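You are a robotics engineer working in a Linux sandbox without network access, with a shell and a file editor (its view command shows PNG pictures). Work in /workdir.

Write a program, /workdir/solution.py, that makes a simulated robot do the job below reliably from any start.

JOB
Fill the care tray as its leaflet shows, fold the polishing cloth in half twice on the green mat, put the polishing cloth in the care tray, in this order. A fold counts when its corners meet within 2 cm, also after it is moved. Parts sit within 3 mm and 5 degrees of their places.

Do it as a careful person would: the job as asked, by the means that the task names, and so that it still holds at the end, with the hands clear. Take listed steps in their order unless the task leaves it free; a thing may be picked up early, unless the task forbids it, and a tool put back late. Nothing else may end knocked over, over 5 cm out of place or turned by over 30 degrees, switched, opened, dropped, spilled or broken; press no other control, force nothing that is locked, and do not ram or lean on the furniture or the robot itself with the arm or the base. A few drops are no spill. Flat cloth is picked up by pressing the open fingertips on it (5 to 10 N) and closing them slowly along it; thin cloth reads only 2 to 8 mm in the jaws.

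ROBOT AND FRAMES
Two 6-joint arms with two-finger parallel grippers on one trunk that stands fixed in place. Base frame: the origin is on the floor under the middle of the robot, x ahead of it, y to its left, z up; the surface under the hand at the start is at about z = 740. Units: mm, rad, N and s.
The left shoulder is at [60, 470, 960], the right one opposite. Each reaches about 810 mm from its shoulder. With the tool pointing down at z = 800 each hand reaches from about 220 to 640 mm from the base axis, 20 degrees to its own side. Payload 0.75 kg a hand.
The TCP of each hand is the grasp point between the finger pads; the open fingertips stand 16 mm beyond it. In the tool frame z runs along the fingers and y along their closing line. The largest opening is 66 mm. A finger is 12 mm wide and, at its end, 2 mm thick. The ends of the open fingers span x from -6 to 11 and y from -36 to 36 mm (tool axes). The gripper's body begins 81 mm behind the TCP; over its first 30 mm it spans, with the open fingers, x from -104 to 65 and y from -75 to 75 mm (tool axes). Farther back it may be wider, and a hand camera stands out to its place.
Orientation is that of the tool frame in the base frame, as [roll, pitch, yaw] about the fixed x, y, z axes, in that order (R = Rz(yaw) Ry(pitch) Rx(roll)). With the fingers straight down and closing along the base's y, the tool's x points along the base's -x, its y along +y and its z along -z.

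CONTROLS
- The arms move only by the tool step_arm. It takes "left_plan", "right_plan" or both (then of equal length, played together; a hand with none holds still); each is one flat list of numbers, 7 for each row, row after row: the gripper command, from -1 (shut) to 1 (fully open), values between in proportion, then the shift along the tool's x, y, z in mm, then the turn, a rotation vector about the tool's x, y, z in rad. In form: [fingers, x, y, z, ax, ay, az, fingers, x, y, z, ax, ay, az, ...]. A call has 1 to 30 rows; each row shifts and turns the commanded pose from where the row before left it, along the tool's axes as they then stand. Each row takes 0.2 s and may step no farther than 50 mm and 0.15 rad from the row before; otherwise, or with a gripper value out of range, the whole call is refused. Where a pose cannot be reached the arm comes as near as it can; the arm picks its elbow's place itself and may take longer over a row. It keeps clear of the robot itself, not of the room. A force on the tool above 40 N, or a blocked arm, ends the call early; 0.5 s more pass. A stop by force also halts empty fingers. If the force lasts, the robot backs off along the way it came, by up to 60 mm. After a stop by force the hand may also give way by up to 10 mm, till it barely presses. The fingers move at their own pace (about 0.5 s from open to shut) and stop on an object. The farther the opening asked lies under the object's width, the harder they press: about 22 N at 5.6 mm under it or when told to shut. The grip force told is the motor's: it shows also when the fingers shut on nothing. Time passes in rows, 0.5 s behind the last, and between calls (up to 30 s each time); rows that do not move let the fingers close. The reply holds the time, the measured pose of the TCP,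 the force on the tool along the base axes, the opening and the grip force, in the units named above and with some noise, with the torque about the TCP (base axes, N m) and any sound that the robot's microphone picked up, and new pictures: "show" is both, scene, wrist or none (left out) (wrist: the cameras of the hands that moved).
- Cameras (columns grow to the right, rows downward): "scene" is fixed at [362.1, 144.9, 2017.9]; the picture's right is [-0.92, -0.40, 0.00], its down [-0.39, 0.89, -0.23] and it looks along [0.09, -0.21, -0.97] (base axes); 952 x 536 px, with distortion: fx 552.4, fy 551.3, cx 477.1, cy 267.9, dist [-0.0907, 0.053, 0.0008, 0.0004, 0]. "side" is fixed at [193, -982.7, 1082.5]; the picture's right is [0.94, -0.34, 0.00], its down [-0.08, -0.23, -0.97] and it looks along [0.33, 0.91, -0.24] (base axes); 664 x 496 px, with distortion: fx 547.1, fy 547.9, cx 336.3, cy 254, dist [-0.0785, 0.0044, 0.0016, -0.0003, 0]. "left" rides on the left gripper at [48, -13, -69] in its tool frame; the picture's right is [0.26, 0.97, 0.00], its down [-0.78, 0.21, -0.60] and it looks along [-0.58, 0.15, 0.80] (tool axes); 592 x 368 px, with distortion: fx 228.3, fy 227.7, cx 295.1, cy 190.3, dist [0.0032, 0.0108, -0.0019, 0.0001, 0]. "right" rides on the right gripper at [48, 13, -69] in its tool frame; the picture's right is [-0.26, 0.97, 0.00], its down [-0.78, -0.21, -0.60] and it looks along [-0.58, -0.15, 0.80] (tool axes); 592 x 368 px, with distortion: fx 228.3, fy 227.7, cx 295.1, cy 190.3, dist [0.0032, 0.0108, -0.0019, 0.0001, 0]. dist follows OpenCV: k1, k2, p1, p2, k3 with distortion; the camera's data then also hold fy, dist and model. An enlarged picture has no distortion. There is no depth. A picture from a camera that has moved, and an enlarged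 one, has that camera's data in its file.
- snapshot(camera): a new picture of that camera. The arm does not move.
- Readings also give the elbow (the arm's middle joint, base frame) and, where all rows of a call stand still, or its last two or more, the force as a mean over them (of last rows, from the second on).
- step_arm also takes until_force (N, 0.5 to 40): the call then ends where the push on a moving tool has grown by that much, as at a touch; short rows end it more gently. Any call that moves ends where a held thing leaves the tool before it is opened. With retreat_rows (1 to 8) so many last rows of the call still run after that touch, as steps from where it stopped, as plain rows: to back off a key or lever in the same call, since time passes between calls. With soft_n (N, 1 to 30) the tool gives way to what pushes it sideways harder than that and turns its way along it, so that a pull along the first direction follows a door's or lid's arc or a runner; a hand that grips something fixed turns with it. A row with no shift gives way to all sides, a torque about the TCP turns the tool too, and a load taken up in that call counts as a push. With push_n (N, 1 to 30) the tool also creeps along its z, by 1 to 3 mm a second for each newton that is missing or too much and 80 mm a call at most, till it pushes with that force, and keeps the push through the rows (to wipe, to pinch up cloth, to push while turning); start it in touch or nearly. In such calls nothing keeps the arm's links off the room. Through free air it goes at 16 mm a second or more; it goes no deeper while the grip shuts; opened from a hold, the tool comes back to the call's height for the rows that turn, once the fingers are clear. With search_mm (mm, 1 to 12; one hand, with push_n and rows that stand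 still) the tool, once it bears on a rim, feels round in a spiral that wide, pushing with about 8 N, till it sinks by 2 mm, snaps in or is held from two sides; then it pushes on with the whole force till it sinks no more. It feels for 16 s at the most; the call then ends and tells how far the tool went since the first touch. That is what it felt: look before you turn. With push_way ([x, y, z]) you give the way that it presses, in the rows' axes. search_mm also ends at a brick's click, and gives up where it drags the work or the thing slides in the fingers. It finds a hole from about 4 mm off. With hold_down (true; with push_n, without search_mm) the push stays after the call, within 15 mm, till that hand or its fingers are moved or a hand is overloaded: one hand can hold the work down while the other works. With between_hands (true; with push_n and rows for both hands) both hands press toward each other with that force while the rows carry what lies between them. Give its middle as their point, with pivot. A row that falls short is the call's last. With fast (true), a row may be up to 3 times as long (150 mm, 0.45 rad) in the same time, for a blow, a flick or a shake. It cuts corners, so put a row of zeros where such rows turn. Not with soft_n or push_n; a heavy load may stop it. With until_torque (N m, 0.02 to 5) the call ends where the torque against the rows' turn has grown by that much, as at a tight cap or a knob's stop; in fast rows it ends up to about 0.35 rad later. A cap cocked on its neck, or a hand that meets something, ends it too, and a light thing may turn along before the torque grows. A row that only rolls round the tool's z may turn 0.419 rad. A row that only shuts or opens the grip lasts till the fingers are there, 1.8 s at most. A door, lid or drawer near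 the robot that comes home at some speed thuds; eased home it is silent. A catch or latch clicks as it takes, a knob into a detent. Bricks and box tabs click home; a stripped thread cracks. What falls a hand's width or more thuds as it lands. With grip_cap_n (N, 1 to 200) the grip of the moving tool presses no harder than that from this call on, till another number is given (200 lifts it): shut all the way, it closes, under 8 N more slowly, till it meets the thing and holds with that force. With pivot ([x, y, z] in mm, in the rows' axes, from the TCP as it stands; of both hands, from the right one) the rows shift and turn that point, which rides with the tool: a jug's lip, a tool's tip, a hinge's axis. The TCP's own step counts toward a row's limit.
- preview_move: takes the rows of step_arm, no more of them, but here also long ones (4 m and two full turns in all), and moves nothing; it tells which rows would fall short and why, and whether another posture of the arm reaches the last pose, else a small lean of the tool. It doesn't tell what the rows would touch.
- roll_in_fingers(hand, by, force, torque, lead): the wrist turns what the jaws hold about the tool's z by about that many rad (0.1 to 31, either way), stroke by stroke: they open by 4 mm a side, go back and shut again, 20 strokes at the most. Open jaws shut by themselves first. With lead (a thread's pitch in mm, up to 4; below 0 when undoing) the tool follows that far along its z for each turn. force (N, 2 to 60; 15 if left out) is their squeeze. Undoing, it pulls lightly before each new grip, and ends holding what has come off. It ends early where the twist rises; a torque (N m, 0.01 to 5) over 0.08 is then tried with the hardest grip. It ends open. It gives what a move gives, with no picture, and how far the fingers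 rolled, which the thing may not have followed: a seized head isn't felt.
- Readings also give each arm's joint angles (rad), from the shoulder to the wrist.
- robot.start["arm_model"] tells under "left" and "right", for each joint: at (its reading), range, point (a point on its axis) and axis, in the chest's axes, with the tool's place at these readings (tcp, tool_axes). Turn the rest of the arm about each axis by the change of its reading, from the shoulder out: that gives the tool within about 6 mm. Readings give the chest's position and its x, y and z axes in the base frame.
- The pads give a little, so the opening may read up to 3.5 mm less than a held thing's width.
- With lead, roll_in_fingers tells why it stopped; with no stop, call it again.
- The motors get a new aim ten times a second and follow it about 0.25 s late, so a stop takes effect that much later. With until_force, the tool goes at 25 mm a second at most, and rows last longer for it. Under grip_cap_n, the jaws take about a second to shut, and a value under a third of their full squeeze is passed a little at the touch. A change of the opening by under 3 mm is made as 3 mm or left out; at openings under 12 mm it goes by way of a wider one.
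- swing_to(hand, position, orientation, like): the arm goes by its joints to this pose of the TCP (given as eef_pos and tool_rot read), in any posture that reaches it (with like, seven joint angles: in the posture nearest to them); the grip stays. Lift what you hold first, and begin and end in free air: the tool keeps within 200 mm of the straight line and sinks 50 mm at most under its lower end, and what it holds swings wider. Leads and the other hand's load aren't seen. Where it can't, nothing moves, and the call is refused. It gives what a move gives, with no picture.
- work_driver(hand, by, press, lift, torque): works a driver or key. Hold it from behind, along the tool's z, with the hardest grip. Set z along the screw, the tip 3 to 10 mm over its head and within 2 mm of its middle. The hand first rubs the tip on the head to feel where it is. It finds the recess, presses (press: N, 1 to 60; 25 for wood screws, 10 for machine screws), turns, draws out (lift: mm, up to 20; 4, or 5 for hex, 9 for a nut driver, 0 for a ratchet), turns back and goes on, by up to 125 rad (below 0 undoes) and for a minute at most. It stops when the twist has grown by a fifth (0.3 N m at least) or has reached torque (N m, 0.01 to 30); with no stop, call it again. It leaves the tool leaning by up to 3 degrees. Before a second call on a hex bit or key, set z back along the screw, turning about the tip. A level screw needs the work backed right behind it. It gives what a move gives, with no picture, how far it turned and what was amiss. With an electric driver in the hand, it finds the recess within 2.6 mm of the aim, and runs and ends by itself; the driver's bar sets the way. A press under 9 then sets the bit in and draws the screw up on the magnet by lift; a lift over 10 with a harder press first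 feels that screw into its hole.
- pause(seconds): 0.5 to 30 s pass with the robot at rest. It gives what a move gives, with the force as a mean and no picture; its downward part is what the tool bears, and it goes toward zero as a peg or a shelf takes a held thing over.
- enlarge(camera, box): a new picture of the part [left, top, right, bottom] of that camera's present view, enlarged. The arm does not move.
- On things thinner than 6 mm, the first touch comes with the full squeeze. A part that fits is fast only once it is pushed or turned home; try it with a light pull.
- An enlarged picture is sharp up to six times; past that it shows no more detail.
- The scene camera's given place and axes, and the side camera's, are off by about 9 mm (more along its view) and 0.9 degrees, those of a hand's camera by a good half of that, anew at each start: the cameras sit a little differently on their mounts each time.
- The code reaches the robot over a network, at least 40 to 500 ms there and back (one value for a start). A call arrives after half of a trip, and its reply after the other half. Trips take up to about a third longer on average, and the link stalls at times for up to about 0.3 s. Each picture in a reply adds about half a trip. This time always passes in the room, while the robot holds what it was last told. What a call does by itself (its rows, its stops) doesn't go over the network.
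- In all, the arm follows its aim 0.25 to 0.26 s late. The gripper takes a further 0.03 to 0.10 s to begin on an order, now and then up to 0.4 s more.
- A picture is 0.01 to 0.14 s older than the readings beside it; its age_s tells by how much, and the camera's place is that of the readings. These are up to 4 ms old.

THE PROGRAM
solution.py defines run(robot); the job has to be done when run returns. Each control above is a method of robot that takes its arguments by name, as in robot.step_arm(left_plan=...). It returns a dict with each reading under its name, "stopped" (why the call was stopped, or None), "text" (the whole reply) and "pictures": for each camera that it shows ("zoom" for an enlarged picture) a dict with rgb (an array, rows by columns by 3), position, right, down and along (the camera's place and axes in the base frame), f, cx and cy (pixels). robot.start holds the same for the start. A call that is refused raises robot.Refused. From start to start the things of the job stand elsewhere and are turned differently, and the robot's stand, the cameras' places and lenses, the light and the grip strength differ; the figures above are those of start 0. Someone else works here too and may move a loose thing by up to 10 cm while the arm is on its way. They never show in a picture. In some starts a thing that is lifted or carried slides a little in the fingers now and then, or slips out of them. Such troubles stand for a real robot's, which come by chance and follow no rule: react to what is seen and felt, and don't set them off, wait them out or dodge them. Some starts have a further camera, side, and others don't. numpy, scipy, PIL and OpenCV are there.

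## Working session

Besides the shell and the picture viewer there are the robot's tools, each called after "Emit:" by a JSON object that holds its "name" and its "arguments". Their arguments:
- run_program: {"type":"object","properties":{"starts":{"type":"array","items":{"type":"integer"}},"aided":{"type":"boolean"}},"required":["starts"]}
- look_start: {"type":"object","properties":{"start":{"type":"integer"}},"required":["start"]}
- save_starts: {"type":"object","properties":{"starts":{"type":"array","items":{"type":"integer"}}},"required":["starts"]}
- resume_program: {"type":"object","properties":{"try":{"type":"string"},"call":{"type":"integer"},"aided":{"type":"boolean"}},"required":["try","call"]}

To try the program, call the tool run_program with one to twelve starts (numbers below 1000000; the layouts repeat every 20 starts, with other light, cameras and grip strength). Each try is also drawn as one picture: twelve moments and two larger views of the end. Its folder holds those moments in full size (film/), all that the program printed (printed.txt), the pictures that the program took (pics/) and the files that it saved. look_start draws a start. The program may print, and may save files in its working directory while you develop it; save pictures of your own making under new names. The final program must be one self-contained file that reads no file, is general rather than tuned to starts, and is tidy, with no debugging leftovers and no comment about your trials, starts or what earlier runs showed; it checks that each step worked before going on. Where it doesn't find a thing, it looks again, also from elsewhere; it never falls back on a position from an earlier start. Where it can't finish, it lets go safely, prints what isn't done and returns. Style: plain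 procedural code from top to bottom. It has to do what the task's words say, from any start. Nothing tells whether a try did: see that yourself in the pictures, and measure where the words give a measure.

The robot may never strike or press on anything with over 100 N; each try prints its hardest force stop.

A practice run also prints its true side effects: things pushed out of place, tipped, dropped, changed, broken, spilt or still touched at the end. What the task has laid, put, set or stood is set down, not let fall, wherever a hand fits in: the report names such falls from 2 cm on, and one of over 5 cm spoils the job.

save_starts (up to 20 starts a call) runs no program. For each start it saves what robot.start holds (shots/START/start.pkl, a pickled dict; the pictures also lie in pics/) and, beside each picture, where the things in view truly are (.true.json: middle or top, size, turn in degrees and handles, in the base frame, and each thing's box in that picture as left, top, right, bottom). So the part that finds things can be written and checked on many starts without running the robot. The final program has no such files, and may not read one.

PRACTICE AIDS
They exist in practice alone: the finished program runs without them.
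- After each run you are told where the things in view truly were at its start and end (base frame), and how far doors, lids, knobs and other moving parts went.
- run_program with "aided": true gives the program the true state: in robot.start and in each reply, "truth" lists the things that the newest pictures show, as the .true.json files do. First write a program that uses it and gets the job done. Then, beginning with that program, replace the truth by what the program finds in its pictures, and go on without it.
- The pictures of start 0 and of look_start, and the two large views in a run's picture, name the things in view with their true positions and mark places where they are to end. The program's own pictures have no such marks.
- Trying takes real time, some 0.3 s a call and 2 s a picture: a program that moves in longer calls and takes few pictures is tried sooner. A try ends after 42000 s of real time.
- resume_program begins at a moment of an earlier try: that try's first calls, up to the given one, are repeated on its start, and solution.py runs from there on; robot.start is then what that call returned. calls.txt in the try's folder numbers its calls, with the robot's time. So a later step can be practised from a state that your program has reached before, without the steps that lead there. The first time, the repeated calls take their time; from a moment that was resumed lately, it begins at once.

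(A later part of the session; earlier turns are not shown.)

```bash
cd /workdir && cat s7_run.py r1.py devhook.py build.sh nn.sh rr.sh
```

```text
# ---------------------------------------------------------------- the job

def persist(w, step, *arguments, tries=8):
    """Repeat a step after each setback, that often at the most."""
    for attempt in range(tries):
        try:
            for hand in HANDS if attempt else ():
                rise(w, hand, 130)
            return step(w, *arguments)
        except Setback as setback:
            print(f"Trying again: {setback}.")
            note('SETBACK', setback, len(w.robot.log))
    raise Stuck(f"a step failed {tries} times")


def clear_hands(w):
    """Set down what a hand still holds, and take both hands away."""
    for hand in HANDS:
        name = w.arms[hand].holds
        if name:
            set_down(w, hand, standing_places(name, relay_spot(w, name)))
        park(w, hand)


def run(robot):
    w = begin(robot)
    steps = [("finding the mat and the tray", survey)]
    steps += [(f"putting the {name} in the tray", bring_to_tray, name) for name in PARTS]
    steps += [("folding the cloth once", change_cloth, fold_first, "flat", "folded once"),
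              ("folding it a second time", change_cloth, fold_second, "folded once", "folded twice"),
              ("putting it in the tray", change_cloth, stow_cloth, "folded twice", "in the tray")]
    for index, (_, *step) in enumerate(steps):
        try:
            persist(w, *step)
        except (Stuck, robot.Refused) as trouble:
            print(f"Stopped: {trouble}. Not done: {', '.join(step[0] for step in steps[index:])}.")
            try:
                persist(w, clear_hands, tries=3)
            except (Stuck, robot.Refused) as trouble:
                print(f"The hands could not be taken away: {trouble}.")
            return
    print("The parts and the folded cloth are in the tray.")

_begin, _persist = begin, persist
def begin(robot):
    w = _begin(robot); m = _truth(robot.start).get('green mat_top'); w.true_mat = m['top'] if m else None; w.step_no = 0
    return w
def persist(w, step, *arguments, **kw):
    _persist(w, step, *arguments, **kw); w.step_no += 1; _save(w, f'step{w.step_no}')


# ================================================================ development only
import pickle as _pickle, time as _time, traceback as _tb
np.set_printoptions(precision=2, suppress=True, linewidth=170)
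import builtins as _b
def note(*a): _b.print(*a, file=open('notes.txt', 'a'))
class _Logger:
    def __init__(s, robot):
        s._r = robot; s.start = robot.start; s.Refused = robot.Refused; s.log = [('start', {}, s._pack(robot.start))]
    def _pack(s, r):
        d = dict(r); d['pictures'] = {}
        for c, p in (r.get('pictures') or {}).items():
            p = dict(p); p['png'] = cv2.imencode('.png', p.pop('rgb')[:, :, ::-1], [cv2.IMWRITE_PNG_COMPRESSION, 1])[1]; d['pictures'][c] = p
        return d
    def __getattr__(s, name):
        def f(**kw):
            r = getattr(s._r, name)(**kw)
            if r.get('stopped') and 'as was asked' not in r['stopped']: note('   !!', len(s.log), r['stopped'][:110])
            s.log.append((name, kw, s._pack(r))); return r
        return f
def _truth(r): return {t['name'].replace('touch up ', '').replace('filler ', '') + ('_top' if 'top' in t else ''): t for t in r.get('truth', [])}
_run = run
def run(robot):
    if getattr(robot, 'replaying', False) is True: return _run(robot)
    lg = _Logger(robot); t = _time.process_time()
    try: _run(lg)
    except Exception: _tb.print_exc()
    finally:
        _pickle.dump(lg.log, open('log.pkl', 'wb')); print('cpu', round(_time.process_time() - t, 1))
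def _save(w, name):
    d = dict(vars(w)); n = len(w.robot.log) - 1 + getattr(w, 'calls0', 0); d.pop('robot'); d.pop('reading'); d['calls0'] = n
    _pickle.dump(d, open(f'ckpt_{name}.pkl', 'wb')); note('checkpoint', name, 'after call', n)
def _load(robot, run, name):
    import glob
    w = SimpleNamespace(**_pickle.load(open(glob.glob(f'/workdir/runs/{run}/ckpt_{name}.pkl')[0], 'rb')))
    w.robot, w.reading = robot, robot.start
    for a in w.arms.values(): vars(a).setdefault('holds', None); vars(a).setdefault('held', None); vars(a).setdefault('load', 0.0); vars(a).setdefault('barred', []); vars(a).setdefault('trail', [])
    vars(w).setdefault('casts', {}); vars(w).setdefault('misses', [])
    return w
def _snap(w, cam='scene', around=None):
    if around is None: return call(w, 'snapshot', camera=cam)
    v = make_view(w.sidepic, cam) if cam == 'side' else w.lenses[cam]
    v.pose = v.told
    px = project(v, around); size = np.array(v.rgb.shape[1::-1]); half = size / 2 * np.clip((np.ptp(px, axis=0) / size).max(), 1 / 6, 0.9)
    mid = np.clip((px.min(0) + px.max(0)) / 2, half, size - half)
    return call(w, 'enlarge', camera=cam, box=[float(x) for x in np.r_[mid - half, mid + half]])
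def _state(w, hands=HANDS):
    return ' '.join(f"{h[0]}: p{true_pose(w, h)[:3, 3].round(1)} F{np.array(w.reading[h + '_force'])} gap {w.reading[h + '_finger_gap']} {w.reading[h + '_finger_force']}" for h in hands)
def _mine(w, r, p):
    m = _truth(r).get('green mat_top'); w.true_mat = m['top'] if m else w.true_mat
    return carry(mat_pose(w), np.array(p, float) - w.true_mat + [0, 0, 2])
def _corners(w, tag=''):
    r = _snap(w, 'scene', carry(mat_pose(w), oblong((0, -100, 0), (200, 330), 2)[:, 0])); c = _truth(r).get('polishing cloth')
    if c is None: note(tag, 'cloth not seen'); return None
    C = _mine(w, r, c['own_corners']); w.hull = _mine(w, r, c['corners']); note(tag, C.round().astype(int).tolist(), 'hull', w.hull[:, :2].round().astype(int).tolist(), c['top_z'], c['lies_open']); return C
def _side(w):
    if w.sidepic is not None: _snap(w, 'side', carry(mat_pose(w), oblong((0, -100, 50), (200, 200), 2)[:, 0]))

def _last_truth(w):
    for _, _, r in w.robot.log[::-1]:
        if r.get('pictures'): return r
def _judge(w, tag, snap=False):
    if 'truth' not in w.robot.start: return
    if snap: _snap(w, 'scene', carry(mat_pose(w), oblong((0, 0, 0), (200, 220), 2)[:, 0]))
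    r = _last_truth(w); c = _truth(r).get('polishing cloth')
    if c is None: note(tag, 'cloth not seen'); return
    C = _mine(w, r, c['own_corners']); d = lambda a, b: (C[a] - C[b]).round().astype(int).tolist(); n = lambda a, b: round(float(np.linalg.norm(C[a] - C[b])))
    if tag == 'FOLD1': note(tag, 'gaps', n(0, 3), n(1, 2), d(0, 3), d(1, 2), 'top', c['top_z'])
    else: note(tag, 'worst', max(n(a, b) for a in range(4) for b in range(a)), 'from FR: NR', d(1, 2), 'NL', d(0, 2), 'FL', d(3, 2), 'top', c['top_z'])
    if tag == 'BAY': note('   hull in bay', (carry(np.linalg.inv(tray_pose(w)), _mine(w, r, c['corners']))[:, :2] - BAY_MIDDLE).round().tolist())
def _hang(w):
    if 'truth' not in w.robot.start: return
    r = _snap(w, 'scene', carry(mat_pose(w), oblong((0, 0, 80), (200, 220), 2)[:, 0])); c = _truth(r).get('polishing cloth')
    if c is None: return
    C = _mine(w, r, c['own_corners']); note('   HANG near, far', [round(true_pose(w, h)[2, 3] - C[k, 2]) for h, k in (('left', 0), ('left', 3), ('right', 1), ('right', 2))])
def _fake(w):
    w.seated = list(PARTS); w.parts = {n: hole_pose(w, n) for n in PARTS}
    for _, _, r in w.robot.log:
        m = _truth(r).get('green mat_top')
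        if m: w.true_mat = m['top']

def _film(w, hand):
    if not getattr(w, 'film', False): return
    p = true_pose(w, hand)[:3, 3]; note('   film', _state(w, [hand]))
    _snap(w, 'side', np.array([p + (x, y, z) for x in (-110, 110) for y in (-60, 60) for z in (min(-90, 730 - p[2]), 50)])); _snap(w, hand); _judge(w, '   now')
def _sidepic(w):
    import json
    d = json.load(open('/workdir/runs/033_start12/pics/000_side.json')); L = _pickle.load(open('/workdir/runs/033_start12/log.pkl', 'rb'))
    p = dict(L[0][2]['pictures']['side']); p['rgb'] = cv2.imdecode(p['png'], 1); w.sidepic = p; w.film = True

def _start_no():
    import os
    return int(os.getcwd().split('start')[-1].split('_')[0])
def _own(w):
    r = _snap(w, 'scene', carry(mat_pose(w), oblong((-60, 0, 0), (140, 200), 2)[:, 0])); c = _truth(r).get('polishing cloth')
    return _mine(w, r, c['own_corners'])

def _close(w, hand):
    if getattr(w, 'close', False): look(w, hand, carry(true_pose(w, hand), [(x, y, 0) for x in (-25, 25) for y in (-45, 45)]))

_PEEKS = []
def _peek(w, hand, edge, inward, v):
    _PEEKS.append((edge, inward, v.pose, v.focal, v.centre, v.rgb, v.hidden, w.casts[hand])); _pickle.dump(_PEEKS, open('peeks.pkl', 'wb'))
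def _shot(w, hand):
    look(w, hand, carry(true_pose(w, hand), [(x, y, z) for x in (-25, 25) for y in (-70, 70) for z in (-10, 40)]))
def _limit(w):
    T = _truth(w.robot.start); m = w.true_mat; lim = 99
    for n, t in T.items():
        if n in PARTS and t['centre'][0] < m[0] + 25 + max(0, 467 - m[0]) - 30 + t['size'][0] / 2: lim = min(lim, t['centre'][1] - t['size'][0] / 2 - 5 - (m[1] + 150))
    w.pull_limit = lim; note('pull limit', lim)
#!/bin/bash
cd /workdir; cat s[0-8]_*.py "$@" devhook.py > solution.py; python3 -m py_compile solution.py
#!/bin/bash
# notes of the newest run (all its starts), filtered by an optional pattern
cd /workdir; n=$(ls runs | tail -1 | cut -d_ -f1); for d in runs/${2:-$n}_*; do echo "== $d"; grep -E "${1:-.}" $d/notes.txt | cut -c1-190; grep -E "Error|Stuck|Setback|not done" $d/printed.txt | cut -c1-160; done
#!/bin/bash
# compact cloth summary of a run
cd /workdir; ./nn.sh 'FOLD1 g|fold 2:|jog|swept|lifted|FOLD2|BAY|!! .*force|failed|SETBACK' $1 | sed -E 's/ top [0-9.]+//; s/from FR: //; s/ length [0-9]+//; s/\] \[[-0-9. ]+\] -?[0-9.]+$/]/; s/(FOLD1 gaps [0-9]+ [0-9]+).*/\1/; s/, /,/g; s/  +/ /g; s/== runs\//\n/' | tr '\n' ' ' | sed -E 's/ +([0-9]{3}_start)/\n\1/g; s/ (FOLD2|BAY)/\n      \1/g'; echo
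```

```bash
cd /workdir && cat s2_eye.py s3_survey.py
```

```text
# ---------------------------------------------------------------- cameras

def make_view(picture, name):
    """A picture with its lens, in log colours. Its pose has the axes right, down and along."""
    axes = squared_up(np.array([picture["right"], picture["down"], picture["along"]]).T)
    rgb = np.ascontiguousarray(picture["rgb"][:, :, :3])
    log = np.log(cv2.GaussianBlur(rgb.astype(np.float32), (0, 0), 0.7) + 12)
    red, green, blue = np.moveaxis(log, -1, 0)
    return SimpleNamespace(
        name=name, told=frame(picture["position"], axes), pose=None, joints=None,
        focal=np.array([picture["f"], picture.get("fy", picture["f"])]), centre=np.array([picture["cx"], picture["cy"]]),
        dist=np.array(picture.get("dist", np.zeros(5)), float), rgb=rgb, hidden=np.zeros(rgb.shape[:2], bool),
        log=log, likeness={}, tint=np.stack([0.6 * green, red - green, blue - green], -1))


def project(view, points):
    local = (np.asarray(points, float) - view.pose[:3, 3]) @ view.pose[:3, :3]
    x, y = np.moveaxis(local[..., :2] / np.maximum(local[..., 2:], 1e-3), -1, 0)
    k1, k2, p1, p2, k3 = view.dist
    r = np.minimum(x * x + y * y, 4)
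    stretch = 1 + r * (k1 + r * (k2 + r * k3))
    bent = [x * stretch + 2 * p1 * x * y + p2 * (r + 2 * x * x), y * stretch + 2 * p2 * x * y + p1 * (r + 2 * y * y)]
    return np.stack(bent, -1) * view.focal + view.centre


def sample(image, pixels):
    """The image's values at these pixels; NaN outside it."""
    flat = np.clip(pixels, -9, 9999).astype(np.float32).reshape(-1, 2)
    padded = np.resize(flat, (len(flat) // 1000 + 1, 1000, 2))
    values = cv2.remap(image.astype(np.float32, copy=False), padded, None, cv2.INTER_LINEAR,
                       borderMode=cv2.BORDER_CONSTANT, borderValue=(np.nan,) * 4)
    return values.reshape((-1,) + image.shape[2:])[:len(flat)].reshape(pixels.shape[:-1] + image.shape[2:])


def hide(view, points, margin=2):
    """Mark the pixels that a convex body with these corners covers."""
    local = (points - view.pose[:3, 3]) @ view.pose[:3, :3]
    near, far = points[local[:, 2] < 5], points[local[:, 2] >= 5]
    if len(far) < 3:
        return
    share = (local[local[:, 2] >= 5, 2] - 5)[:, None] / (local[local[:, 2] >= 5, 2][:, None] - local[local[:, 2] < 5, 2])
    cut = (far[:, None] + share[..., None] * (near - far[:, None])).reshape(-1, 3)
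    outline = cv2.convexHull(np.clip(project(view, np.vstack([far, cut])), -2e4, 2e4).round().astype(np.int32))
    mask = cv2.fillConvexPoly(np.zeros(view.hidden.shape, np.uint8), outline, 1)
    view.hidden |= cv2.dilate(mask, np.ones((2 * margin + 1,) * 2, np.uint8)) > 0


def finger_blocks(gap):
    """The corners of the convex pieces of both fingers, in the tip frame."""
    levels = [(0, -5, 5, 0, 2), (-43, -22, 15, 4.5, 23), (-52, -26, 21, 5, 27), (-64, -30, 24, 6, 27), (-97, -25, 15, 8, 27)]
    rings = [np.array([(x, gap / 2 + y, z) for x in level[:2] for y in level[2:]]) for z, *level in levels]
    return [np.vstack(pair) * [1, side, 1] for side in (1, -1) for pair in zip(rings, rings[1:])]


def place_view(w, view):
    if view.name == "scene":
        view.pose = nudged(view.told, w.state[SCENE])
    else:
        view.pose = true_pose(w, view.name, view.joints) @ w.arms[view.name].lens


def loosen(w, hand, kept):
    """Keep only this share of the arm's passing error, which the model of its joints leaves out."""
    slack = np.arange(UNKNOWNS)[ARM[hand]][18:]
    w.state[slack] *= kept
    w.spread[slack] *= kept
    w.spread[:, slack] *= kept
    w.spread[slack, slack] += (1 - kept ** 2) * SLACK_SPREAD ** 2


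def look(w, name, around=None):
    """A new picture from that camera; enlarged on the points `around`, if given."""
    if around is None:
        view = make_view(call(w, "snapshot", camera=name)["pictures"][name], name)
    else:
        whole = w.lenses[name]
        whole.joints = None
        place_view(w, whole)
        pixels, size = project(whole, around), np.array(whole.rgb.shape[1::-1])
        half = size / 2 * np.clip((np.ptp(pixels, axis=0) / size).max(), 1 / 6, 0.9)
        middle = np.clip((pixels.min(0) + pixels.max(0)) / 2, half, size - half)
        box = [float(value) for value in np.r_[middle - half, middle + half]]
        view = make_view(call(w, "enlarge", camera=name, box=box)["pictures"]["zoom"], name)
    if name == "scene":
        place_view(w, view)
        return view
    arm, view.joints = w.arms[name], read_joints(w, name)
    pose = chain(arm, view.joints)[0]
    if arm.last_look is not None:
        travel = difference(pose, arm.last_look)
        loosen(w, name, np.exp(-np.linalg.norm(travel[:3]) / 150 - np.linalg.norm(travel[3:]) - 0.01))
    arm.last_look = pose
    place_view(w, view)
    for block in finger_blocks(w.reading[name + "_finger_gap"]):
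        hide(view, carry(view.pose @ np.linalg.inv(arm.lens), block), int(2 + view.focal[0] / 200))
    return view


# ---------------------------------------------------------------- edges
# An outline is an array of rows: a point on an edge, the way along the edge, the way inward.

def straight(start, end, inward, count):
    start, end = np.array(start, float), np.array(end, float)
    points = start + (end - start) * ((np.arange(count) + 1) / (count + 1))[:, None]
    return np.stack(np.broadcast_arrays(points, unit(end - start), np.array(inward, float)), 1)


def oblong(middle, half, count):
    corners = np.array(middle, float) + np.array([(1, 1, 0), (-1, 1, 0), (-1, -1, 0), (1, -1, 0)]) * [*half, 0]
    return np.vstack([straight(a, b, np.cross(UP, unit(b - a)), count) for a, b in zip(corners, np.roll(corners, -1, 0))])


def ring(middle, radius, count):
    outward = np.array([heading(angle) for angle in np.arange(count) * 2 * np.pi / count])
    return np.stack([middle + radius * outward, np.cross(UP, outward), -outward], 1)


def carry_outline(pose, outline):
    return outline @ pose[:3, :3].T + np.array([1, 0, 0])[:, None] * pose[:3, 3]


def find_edges(view, shade, outline, reach, least):
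    """Search across an outline for the largest rise of `shade` toward its inside.

    A shade of several channels is searched for the largest change. Returns the pixels found,
    the normals there, and which rows were found and which could be seen at all."""
    points = outline[:, 0]
    pixels = project(view, points)
    along = unit(project(view, points + 0.1 * outline[:, 1]) - pixels)
    normals = along[:, ::-1] * [-1, 1]
    normals *= np.sign(((project(view, points + 0.1 * outline[:, 2]) - pixels) * normals).sum(1))[:, None]
    width = 4 + int(min(reach, 16) / 4)
    offsets = np.arange(-int(2 * reach) - width, int(2 * reach) + width + 1) / 2
    line = pixels[:, None] + offsets[:, None] * normals[:, None]
    masked = np.where(view.hidden.reshape(view.hidden.shape + (1,) * (shade.ndim - 2)), np.float32(np.nan), shade)
    profile = sum(sample(masked, line + k * along[:, None]) for k in (-1, 0, 1)) / 3
    taps = np.arange(-width, width + 1)
    kernel = taps * np.exp(-2.0 * (taps / width) ** 2)
    rise = np.lib.stride_tricks.sliding_window_view(profile, len(kernel), axis=1) @ (kernel / kernel[taps > 0].sum())
    rise = np.nan_to_num(np.linalg.norm(rise, axis=2) if rise.ndim == 3 else rise, nan=-9)
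    rows, best = np.arange(len(points)), np.clip(rise.argmax(1), 1, rise.shape[1] - 2)
    before, peak, after = (rise[rows, best + k] for k in (-1, 0, 1))
    visible = (rise[:, rise.shape[1] // 2] > -9) & ((points - view.pose[:3, 3]) @ view.pose[:3, 2] > 20)
    found = (peak > least) & (peak >= np.maximum(before, after)) & (np.minimum(before, after) > -9)
    across = offsets[best + width] + 0.25 * (before - after) / np.minimum(before - 2 * peak + after, -1e-9) * found
    return pixels + across[:, None] * normals, normals, found, visible


def edge_slopes(view, points, normals):
    """How many pixels an edge moves across itself for each mm that its point moves."""
    pixels = project(view, points)
    return np.stack([((project(view, points + 0.1 * axis) - pixels) * normals).sum(1) for axis in np.eye(3)], 1) * 10


def twist_slopes(slopes, points, origin):
    return np.hstack([slopes, np.cross(points - origin, slopes)])


def robust_step(slopes, misses, scale, stiffness, offset):
    """One Gauss-Newton step that gives little weight to large misses, and the new stiffness."""
    weights = 1 / (1 + (misses / scale) ** 2) ** 2 / max(scale, 0.8) ** 2
    stiffer = stiffness + slopes.T @ (slopes * weights[:, None])
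    return np.linalg.solve(stiffer, slopes.T @ (weights * misses) - stiffness @ offset), stiffer


def reaches(first):
    """Search widths in pixels, shrinking from the first one."""
    return [first * 0.6 ** k for k in range(12) if first * 0.6 ** k > 3] + [3, 2]


# ---------------------------------------------------------------- calibration on mat and tray

def bench_z(w):
    return w.state[2]


def mat_pose(w):
    return frame(w.state[:3], turn(UP * w.state[3]))


def tray_pose(w):
    return frame([*w.state[4:6], bench_z(w)], turn(UP * w.state[6]))


def hole_pose(w, name):
    """The pose of that part when it sits in its hole."""
    return tray_pose(w) @ frame((*PARTS[name]["hole"], INSERT_TOP - HOLE_DEPTH))


def hole_outline(name):
    part = PARTS[name]
    middle = np.array([*part["hole"], INSERT_TOP])
    if "box" in part:
        return oblong(middle, np.add(part["box"], CLEARANCE), 6)
    return ring(middle, part["width"] / 2 + CLEARANCE, 12 + round(part["width"] / 2))


def rim_outline(eye):
    """Where the tray's red walls end, for a camera at `eye` in the tray's frame."""
    foot, top = (oblong(UP * height, TRAY_HALF, 30) for height in (0, TRAY_TOP))
    inner = oblong(UP * TRAY_TOP, np.subtract(TRAY_HALF, TRAY_WALL), 30) * [[1], [1], [-1]]
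    facing = ((eye - top[:, 0]) * top[:, 2]).sum(1) < 0
    return np.vstack([foot[facing], inner[facing], top[~facing]])


def landmark_edges(w, view, kind, reach):
    """The found edges of the mat, the tray's rim or its empty holes: points, pixels, normals, number in sight."""
    red, green, blue = np.moveaxis(view.log, -1, 0)
    if kind == "mat":
        outline = carry_outline(mat_pose(w), oblong(UP * MAT_TOP, MAT_HALF, 60))
        outline = outline[unit(view.pose[:3, 3] - outline[:, 0])[:, 2] > 0.42]
        shade = np.where(red - blue > 0.25, np.float32(np.nan), green - 0.3 * red - 0.7 * blue)
    elif kind == "rim":
        outline = carry_outline(tray_pose(w), rim_outline(carry(np.linalg.inv(tray_pose(w)), view.pose[:3, 3])))
        shade = red - green
    else:
        outline = carry_outline(tray_pose(w), np.vstack([hole_outline(name) for name in PARTS if name not in w.seated]))
        shade = -(red + green) / 2
    pixels, normals, found, visible = find_edges(view, shade, outline, reach, 0.05)
    return outline[found, 0], pixels[found], normals[found], visible.sum()


def calibrate(w, view, kinds, reach):
    """Refine the unknowns on one picture. Keeps them as they were if its edges do not fit."""
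    before, stiffness = w.state.copy(), np.linalg.inv(w.spread)
    for width in reaches(reach):
        edges = [landmark_edges(w, view, kind, width) for kind in kinds]
        local = [carry(np.linalg.inv(mat_pose(w) if kind == "mat" else tray_pose(w)), found[0])
                 for kind, found in zip(kinds, edges)]
        for scale in (width, width / 2, width / 3):
            rows, misses = [], []
            for kind, own, (_, pixels, normals, _) in zip(kinds, local, edges):
                pose = mat_pose(w) if kind == "mat" else tray_pose(w)
                points = carry(pose, own)
                slopes, row = edge_slopes(view, points, normals), np.zeros((len(points), UNKNOWNS))
                row[:, [0, 1, 2, 3] if kind == "mat" else [4, 5, 2, 6]] = \
                    twist_slopes(slopes, points, pose[:3, 3])[:, [0, 1, 2, 5]]
                if view.name == "scene":
                    row[:, SCENE] = -twist_slopes(slopes, points, view.pose[:3, 3])
                else:
                    tip = (view.pose @ np.linalg.inv(w.arms[view.name].lens))[:3, 3]
                    row[:, ARM[view.name]] = -twist_slopes(slopes, points, tip) @ error_twists(w, view.name, view.joints)
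                rows.append(row)
                misses.append(((pixels - project(view, points)) * normals).sum(1))
            misses = np.concatenate(misses)
            step, stiffer = robust_step(np.vstack(rows), misses, scale, stiffness, w.state - before)
            w.state = w.state + step
            place_view(w, view)
    good, visible = (np.abs(misses) < (1.6 if "rim" in kinds else 0.9)).sum(), sum(found[3] for found in edges)
    if good < 12 or good < 0.5 * visible:
        w.state = before
        place_view(w, view)
        return False
    w.spread = np.linalg.inv(stiffer)
    w.parts.update({name: hole_pose(w, name) for name in w.seated})
    return True


def find_lens(w, hand):
    """Find where the hand's camera sits from the open fingertips, seen against a bright ground."""
    arm, outline = w.arms[hand], []
    for side in (1, -1):
        y = w.reading[hand + "_finger_gap"] / 2
        outline += [straight((5, y * side, 0), (-5, y * side, 0), (0, 0.3 * side, -1), 14),
                    straight((5, (y + 1.8) * side, 0), (7.6, (y + 7.6) * side, -13), (-1, 0, 0), 14),
                    straight((-5, y * side, 0), (-9.8, (y + 1.4) * side, -13), (0, side, 0), 14)]
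    outline, told = np.vstack(outline), arm.lens
    view = look(w, hand, carry(true_pose(w, hand), [(x, y, 0) for x in (-28, 28) for y in (-58, 58)]))
    view.hidden[:] = False
    view.pose = told
    shade = np.exp(view.log[..., 0]) / -255
    shifts = np.mgrid[-21:22:1.5, -21:22:1.5, -21:22:1.5].reshape(3, -1).T
    inward = unit(np.cross(outline[:, 0] - told[:3, 3], outline[:, 1]))
    inward *= 1.2 * np.sign((inward * outline[:, 2]).sum(1))[:, None]
    contrast = np.nan_to_num(sample(shade, project(view, outline[:, 0] + inward - shifts[:, None]))
                             - sample(shade, project(view, outline[:, 0] - inward - shifts[:, None])))
    view.pose = shifted(told, shifts[np.minimum(contrast, 0.3).sum(1).argmax()])
    stiffness = np.diag(1 / np.r_[[7.0] * 3, np.radians([0.35] * 3)] ** 2)
    for width in reaches(9):
        pixels, normals, found, _ = find_edges(view, shade, outline, width, 0.08)
        points, pixels, normals = outline[found, 0], pixels[found], normals[found]
        for scale in (width, width / 2):
            misses = ((pixels - project(view, points)) * normals).sum(1)
            slopes = -twist_slopes(edge_slopes(view, points, normals), points, view.pose[:3, 3])
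            view.pose = nudged(view.pose, robust_step(slopes, misses, scale, stiffness, difference(view.pose, told))[0])
    if (np.abs(misses) < 1).sum() < 0.7 * len(outline):
        return False
    arm.lens = view.pose
    return True


# ---------------------------------------------------------------- finding the bench

def begin(robot):
    """Everything that the program knows: the arms, the cameras, and the unknowns with their spread."""
    start = robot.start
    w = SimpleNamespace(robot=robot, reading=start, arms={hand: make_arm(start, hand) for hand in HANDS},
                        lenses={name: make_view(start["pictures"][name], name) for name in ("scene",) + HANDS},
                        state=np.zeros(UNKNOWNS), seated=[], parts={}, casts={}, misses=[])
    arm_spread = np.r_[np.radians([1.2, 1.0, 1.0, 2.0, 2.0, 2.0, 0.4, 0.4, 0.4]), [1.5] * 6, np.radians([0.5] * 3), SLACK_SPREAD]
    w.spread = np.diag(np.r_[40, 40, 2, 0.1, 40, 40, 0.1, [8] * 3, np.radians([0.8] * 3), arm_spread, arm_spread] ** 2)
    w.state[2] = BENCH_Z
    for hand in HANDS:
        w.arms[hand].lens = np.linalg.inv(read_pose(w, hand)) @ w.lenses[hand].told
    return w


def ground_grid(middle, half, step, height):
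    """Points of a level grid: rows run along x, columns along y."""
    xs, ys = (np.arange(-half[k], half[k] + step / 2, step) + middle[k] for k in (0, 1))
    return np.stack(np.broadcast_arrays(xs[:, None], ys[None], float(height)), -1)


def colours_at(view, points):
    """Log colours at these points; NaN where they are hidden or out of the picture."""
    return sample(np.where(view.hidden[..., None], np.float32(np.nan), view.log), project(view, points))


def is_yellow(colours):
    red, green, blue = np.moveaxis(colours, -1, 0)
    return (green - blue > 0.42) & (np.abs(red - green - 0.1) < 0.2) & (green - blue > 2.2 * (red - green))


def largest_patch(mask):
    labels, count = ndimage.label(mask)
    return labels == 1 + np.bincount(labels.ravel())[1:].argmax() if count else mask


def find_mat(w, view):
    grid = ground_grid((500, 0), (400, 700), 4, bench_z(w))
    colours = colours_at(view, grid)
    red, green, blue = np.moveaxis(ndimage.uniform_filter(np.nan_to_num(colours), (3, 3, 1)), -1, 0)
    patch = 2 * green - red - blue > 0.17
    patch = largest_patch(ndimage.binary_opening(ndimage.binary_closing(patch, iterations=2), iterations=5))
    if patch.sum() * 16 < 2.8 * np.prod(MAT_HALF):
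        return False
    middle, _, angle = cv2.minAreaRect(grid[patch][:, :2].astype(np.float32))
    w.state[[0, 1, 3]] = *middle, wrap(np.radians(angle), np.pi / 2)
    found = calibrate(w, view, ["mat"], 8)
    learn_cast(w, view)
    return found


def find_tray(w, view):
    """Match the tray's red rim, tan insert and white bay."""
    step, best = 4, (0, None, None)
    grid = ground_grid((480, -250), (450, 650), step, bench_z(w) + INSERT_TOP)
    red, green, blue = np.moveaxis(np.nan_to_num(colours_at(view, grid)), -1, 0)
    seen = np.stack([red - green > 0.24, (red - blue > 0.25) & (red - green < 0.27) & (green - blue < 0.55),
                     (np.abs(red - blue) < 0.22) & (green > np.median(green[green > 0]) + 0.5)], -1).astype(np.float32)
    local = ground_grid((0, 0), (200, 200), step, 0)
    for yaw in np.radians(np.arange(-180, 180, 5)):
        x, y, _ = np.moveaxis(local @ turn(UP * yaw), -1, 0)
        inset = np.minimum(TRAY_HALF[0] - np.abs(x), TRAY_HALF[1] - np.abs(y))
        zones = np.stack([(inset > -3) & (inset < 9), (inset > 9) & (x < -50), (inset > 14) & (x > -40)], -1)
        match = cv2.matchTemplate(seen, (zones / zones.sum((0, 1))).astype(np.float32), cv2.TM_CCORR)
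        if match.max() > best[0]:
            best = match.max(), np.add(np.unravel_index(match.argmax(), match.shape), len(local) // 2), yaw
    if best[0] < 1.7:
        return False
    before = w.state.copy(), w.spread.copy()
    w.state[4:7] = *grid[tuple(best[1])][:2], best[2]
    w.spread[TRAY], w.spread[:, TRAY] = 0, 0
    if follow_tray(w, 8.0):
        return True
    w.state, w.spread = before
    return False


def follow_tray(w, doubt=3.0):
    """Fit the tray's rim in an enlarged picture, allowing for a shift of about that many mm."""
    w.spread[TRAY, TRAY] += np.diag([doubt, doubt, doubt / 130]) ** 2
    view = look(w, "scene", carry(tray_pose(w), oblong(UP * TRAY_TOP, np.add(TRAY_HALF, 25), 2)[:, 0]))
    return calibrate(w, view, ["rim"], (doubt + 3) * pixels_per_mm(view, tray_pose(w)[:3, 3]))


def track_tray(w):
    """Make sure of the tray where it was, or else find it anew."""
    before = w.state[4:6].copy()
    followed = follow_tray(w)
    return followed and np.linalg.norm(w.state[4:6] - before) < 2.5 or find_tray(w, look(w, "scene")) or followed


def go_high(w, hand, goal, height=170.0, stride=40.0):
    """Go to a pose by way of free air above the things on the bench."""
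    here, level = true_pose(w, hand), bench_z(w) + height
    path = [shifted(pose, UP * (level - pose[2, 3])) for pose in (here, goal) if pose[2, 3] < level - 5]
    return glide(w, {hand: path + [goal]}, stride)


def calibrate_arm(w, hand):
    """Look at the fingertips over the cloth, then at the mat and tray from several postures."""
    side, arm = SIDE[hand], w.arms[hand]

    def over_mat(x, y, height, yaw, lean, side_lean=0):
        axes = hand_axes(*np.radians([-side * yaw, lean, side * side_lean]))
        return frame(carry(mat_pose(w), (x, side * y, height)), axes)

    for x, y, lean in [(-80, 40, 12), (-60, 60, 22), (-110, 20, 25), (-90, 80, 30), (-100, 0, 35)]:
        if within_reach(w, hand, over_mat(x, y, 90, 35, lean)):
            go_high(w, hand, over_mat(x, y, 90, 35, lean))
            if find_lens(w, hand):
                break
    else:
        raise Stuck(f"the {hand} fingertips could not be made out")
    postures = [(-170, 90, 150, 0, 0), (-140, 40, 110, 50, 15), (-170, 110, 210, -20, 10, 10), (-110, 200, 150, 80, 0),
                (-190, 260, 170, 25, -5, -10), (-60, 300, 160, 120, -5), (-40, 200, 170, 35, 22), (-200, 330, 150, 55, 8),
                (-150, 230, 150, -15, 0), (-10, 330, 190, 75, 5, -15)]
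    fitted = 0
    for posture in postures:
        if within_reach(w, hand, over_mat(*posture)):
            go_high(w, hand, over_mat(*posture), 140)
            kinds = ["mat", "holes"] if hand == "right" and fitted >= 2 else ["mat"]
            view = look(w, hand)
            fitted += calibrate(w, view, kinds, [36, 14, 8, 5][min(fitted, 3)])
            if fitted == 2:
                learn_cast(w, view)
    if fitted < 4:
        raise Stuck(f"the {hand} camera could not make out the mat")


def survey(w):
    glide(w, {hand: [park_pose(w, hand)] for hand in HANDS}, 45, {hand: OPEN for hand in HANDS})
    for finder, thing in ((find_mat, "green mat"), (find_tray, "care tray")):
        for attempt in range(4):
            if finder(w, look(w, "scene")):
                break
            aside = np.array([-40.0, 40.0, 20.0]) * (attempt + 1)
            glide(w, {hand: [shifted(park_pose(w, hand), aside * [1, SIDE[hand], 1])] for hand in HANDS})
        else:
            raise Stuck(f"the {thing} was not found")
    for hand in HANDS:
        calibrate_arm(w, hand)
        go_high(w, hand, park_pose(w, hand))
```

```bash
cd /workdir && cat s4_parts_eye.py
```

```text
# ---------------------------------------------------------------- seeing the parts
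# A part's pose has its origin in the middle of its foot and z along its height.

def shape_of(name):
    return STAND if name == "stand" else PARTS[name]


def distance_to(name, pose, points):
    """Roughly how far these points lie outside that thing; below zero inside it."""
    shape, local = shape_of(name), (points - pose[:3, 3]) @ pose[:3, :3]
    height = local[..., 2]
    if "box" in shape:
        aside = (np.abs(local[..., :2]) - shape["box"]).max(-1)
    else:
        levels = np.array([piece[1:] for piece in shape["stack"]], float)
        aside = np.hypot(local[..., 0], local[..., 1]) - np.interp(height, levels[:, :2].ravel(), levels[:, 2:].ravel())
    return np.maximum(aside, np.maximum(-height, height - shape["height"]))


def pieces_of(name):
    """The thing as convex pieces: the colour and the corners of each."""
    shape = shape_of(name)
    if "box" in shape:
        (x, y), z = shape["box"], shape["height"]
        return [(shape["colour"], np.array([(i * x, j * y, k * z) for i in (-1, 1) for j in (-1, 1) for k in (0, 1)], float))]
    return [(colour, np.vstack([ring(UP * low, lower, 16)[:, 0], ring(UP * high, upper, 16)[:, 0]]))
            for colour, low, high, lower, upper in shape["stack"]]


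def own_outline(name, eye):
    """The edges and the limbs of a thing in its own frame, for a camera at `eye` in that frame."""
    shape, lines = shape_of(name), []
    if "box" in shape:
        corners = pieces_of(name)[0][1]
        for a, b in [(a, b) for a in range(8) for b in range(a) if a ^ b in (1, 2, 4)]:
            middle = (corners[a] + corners[b]) / 2
            lines.append(straight(corners[a], corners[b], unit(corners.mean(0) - middle),
                                  int(np.linalg.norm(corners[a] - corners[b]) / 3) + 2))
        return np.vstack(lines)
    below, was_facing = None, eye[2] < 0
    for colour, low, high, lower, upper in shape["stack"] + [(None, shape["height"], None, 0, 0)]:
        rim = ring(UP * low, max(lower, below[1]) if below else lower, 16 + int(shape["width"]))
        if colour:
            limb = (lower + (upper - lower) / (high - low) * (eye[2] - low)) / np.hypot(eye[0], eye[1])
            facing = -rim[:, 2] @ heading(bearing(eye)) > limb
            for sign in (-1, 1) if abs(limb) < 0.98 else ():
                outward = heading(bearing(eye) + sign * np.arccos(limb))
                lines.append(straight(UP * low + lower * outward, UP * high + upper * outward, -outward, int((high - low) / 3)))
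        else:
            facing = np.full(len(rim), eye[2] > low)
        lines.append(rim[(facing != was_facing) | facing & bool(colour and below and below[0] != colour)])
        below, was_facing = (colour, upper), facing
    return np.vstack(lines)


def visible_outline(w, view, name, pose):
    """Those rows of the thing's own outline that neither it, the tray nor another known thing covers."""
    eye = view.pose[:3, 3]
    outline = own_outline(name, carry(np.linalg.inv(pose), eye))
    points = carry(pose, outline[:, 0])
    rays = points[:, None] + unit(eye - points)[:, None] * np.r_[1:12, 12:130:3][:, None]
    in_tray = carry(np.linalg.inv(tray_pose(w)), points)
    sunk = (np.abs(in_tray[:, :2]) < TRAY_HALF).all(1) & (in_tray[:, 0] < INSERT_END) & (in_tray[:, 2] < INSERT_TOP - 1.5)
    free = (distance_to(name, pose, rays).min(1) > -0.25) & ~sunk
    for other, place in w.parts.items():
        if other != name:
            free &= distance_to(other, place, rays).min(1) > 1
    return outline[free]


def pixels_per_mm(view, points):
    return view.focal[0] / np.maximum(20, (points - view.pose[:3, 3]) @ view.pose[:3, 2])


def fit_part(w, view, name, guess, spread, reach):
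    """Fit a part's edges in a picture. `spread` holds, as columns, the twists by which it may be off.

    Bright or rounded things look a little larger or smaller than they are, so their swell is fitted too.
    Returns the pose and the share of its visible edges that were found where that pose has them."""
    pose, amounts = guess, np.zeros(spread.shape[1] + 1)

    def placed(outline):
        return carry_outline(pose, outline - 0.25 * amounts[-1] * outline[:, 2:] * [[1], [0], [0]])

    for width in reaches(reach * pixels_per_mm(view, guess[:3, 3])):
        outline = visible_outline(w, view, name, pose)
        if len(outline) < 10:
            return pose, 0.0
        pixels, normals, found, visible = find_edges(view, view.tint, placed(outline), width, 0.07)
        outline, pixels, normals = (rows[found & visible] for rows in (outline, pixels, normals))
        for scale in (width, width / 2, width / 3):
            points, _, inward = np.moveaxis(placed(outline), 1, 0)
            slopes, misses = edge_slopes(view, points, normals), ((pixels - project(view, points)) * normals).sum(1)
            slopes = np.c_[twist_slopes(slopes, points, pose[:3, 3]) @ spread, -0.25 * (slopes * inward).sum(1)]
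            amounts = amounts + robust_step(slopes, misses, max(scale, 1), np.eye(len(amounts)), amounts)[0]
            pose = nudged(guess, spread @ amounts[:-1])
    return pose, (np.abs(misses) < 0.6 + 0.4 * pixels_per_mm(view, points)).sum() / max(25, visible.sum())


def on_the_level(shift, swing=0.4):
    """The spread of a thing that may have shifted and turned on a level top."""
    return np.diag([shift, shift, 0.3, 0.002, 0.002, swing])


def learn_cast(w, view):
    """Take the mat's margin as that camera's measure of colour."""
    margin = carry(mat_pose(w), oblong(UP * MAT_TOP, np.subtract(MAT_HALF, 8), 60)[:, 0])
    tints = sample(np.where(view.hidden[..., None], np.float32(np.nan), view.tint), project(view, margin))
    w.casts[view.name] = np.nanmedian(tints, axis=0)


def likeness(w, view, colour):
    """How much each pixel looks like that colour, from 0 to 1."""
    if colour not in view.likeness:
        middle, width = COLOURS[colour]
        away = (((view.tint - w.casts[view.name] - middle) / width) ** 2).sum(-1)
        view.likeness[colour] = (np.exp(-away ** 2 / 40) * ~view.hidden).astype(np.float32)
    return view.likeness[colour]


def paint(view, name, pose):
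    """Weights for each of the thing's colours, high on it and negative just around it, and their top left pixel."""
    pieces, level = pieces_of(name), carry(np.linalg.inv(pose), view.pose[:3, 3])[2]
    pieces.sort(key=lambda piece: -abs(piece[1][:, 2].mean() - level))
    hulls = [project(view, carry(pose, corners)) for _, corners in pieces]
    margin = int(4 * pixels_per_mm(view, pose[:3, 3])) + 1
    corner = np.vstack(hulls).min(0).astype(int) - margin
    labels = np.zeros((np.vstack(hulls).max(0).astype(int) + margin + 1 - corner)[::-1], np.uint8)
    colours = sorted({colour for colour, _ in pieces})
    for (colour, _), hull in zip(pieces, hulls):
        cv2.fillConvexPoly(labels, cv2.convexHull((hull - corner).round().astype(np.int32)), 1 + colours.index(colour))
    outside, weights, total = ndimage.distance_transform_edt(labels == 0) > margin / 4, {}, 1e-9
    for index, colour in enumerate(colours, 1):
        inside = labels == index
        if colour in COLOURS and inside.any():
            around, size = outside & (ndimage.distance_transform_edt(~inside) < margin), np.sqrt(inside.sum())
            weights[colour] = inside / size - around * size / max(around.sum(), 2.5 * size * margin)
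            total += size
    return {colour: (weight / total).astype(np.float32) for colour, weight in weights.items()}, corner


def point_under(view, pixel, height):
    """The point at that height which an enlarged picture shows at this pixel."""
    ray = view.pose[:3, :3] @ np.r_[(pixel - view.centre) / view.focal, 1]
    return view.pose[:3, 3] + ray * (height - view.pose[2, 3]) / ray[2]


def match_colours(w, view, name, pose, reach):
    """Slide the thing's colours over the picture, up to `reach` mm from this pose: the best score and pose."""
    weights, corner = paint(view, name, pose)
    reach, scores = int(reach * pixels_per_mm(view, pose[:3, 3])), 0
    for colour, weight in weights.items():
        window = cv2.warpAffine(likeness(w, view, colour), np.c_[np.eye(2), reach - corner],
                                tuple(int(size + 2 * reach) for size in weight.shape[::-1]))
        scores = scores + cv2.matchTemplate(window, weight, cv2.TM_CCORR)
    shift = np.array(np.unravel_index(scores.argmax(), scores.shape)[::-1]) - reach
    middle = carry(pose, UP * 0.6 * shape_of(name)["height"])
    return scores.max(), shifted(pose, point_under(view, project(view, middle) + shift, middle[2]) - middle)


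def ground_under(w, point):
    """The point of the bench, mat or tray that lies under this one."""
    on_mat, in_tray = (carry(np.linalg.inv(pose), point)[:2] for pose in (mat_pose(w), tray_pose(w)))
    height = CLOTH_TOP if (np.abs(on_mat) < MAT_HALF).all() else 0
    if (np.abs(in_tray) < TRAY_HALF).all():
        height = INSERT_TOP if in_tray[0] < INSERT_END else TRAY_FLOOR
    return np.array([point[0], point[1], bench_z(w) + height])


def standing(name, spot):
    return [frame(spot, turn(UP * yaw)) for yaw in ANY_TURN[:12 if "box" in shape_of(name) else 1]]


def lying(name, spot):
    shape = PARTS[name]
    rests = zip((0, np.pi / 2), shape["box"]) if "box" in shape else [(0, shape["width"] / 2)]
    return [frame(spot + UP * rise, turn(UP * yaw) @ turn([0, -np.pi / 2, 0]) @ turn(UP * roll)) @ frame(UP * -shape["height"] / 2)
            for roll, rise in rests for yaw in ANY_TURN]


def middle_of(name, pose):
    return carry(pose, UP * shape_of(name)["height"] / 2)


def search(w, view, name, guesses, reach):
    """A score of at most 1 and the likeliest pose of the thing within `reach` mm of one of these guesses.

    Places where a hand has missed it before score less."""
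    rough = sorted((match_colours(w, view, name, pose, reach) for pose in guesses), key=lambda found: -found[0])
    best, tried = (0.0, None), []
    for _, pose in rough:
        middle = middle_of(name, pose)
        taken = any(distance_to(other, place, middle) < 2 for other, place in w.parts.items() if other != name)
        if len(tried) < 10 and not taken and sum(np.linalg.norm(middle - other) < 30 for other in tried) < 3:
            tried.append(middle)
            pose, edges = fit_part(w, view, name, match_colours(w, view, name, pose, 10)[1], on_the_level(3), 3)
            score = np.sqrt(max(0, match_colours(w, view, name, pose, 0)[0]) * edges)
            score *= 0.6 ** sum(missed == name and np.linalg.norm(place - middle) < 15 for missed, place in w.misses)
            best = max(best, (score, pose), key=lambda found: found[0])
    return best
```

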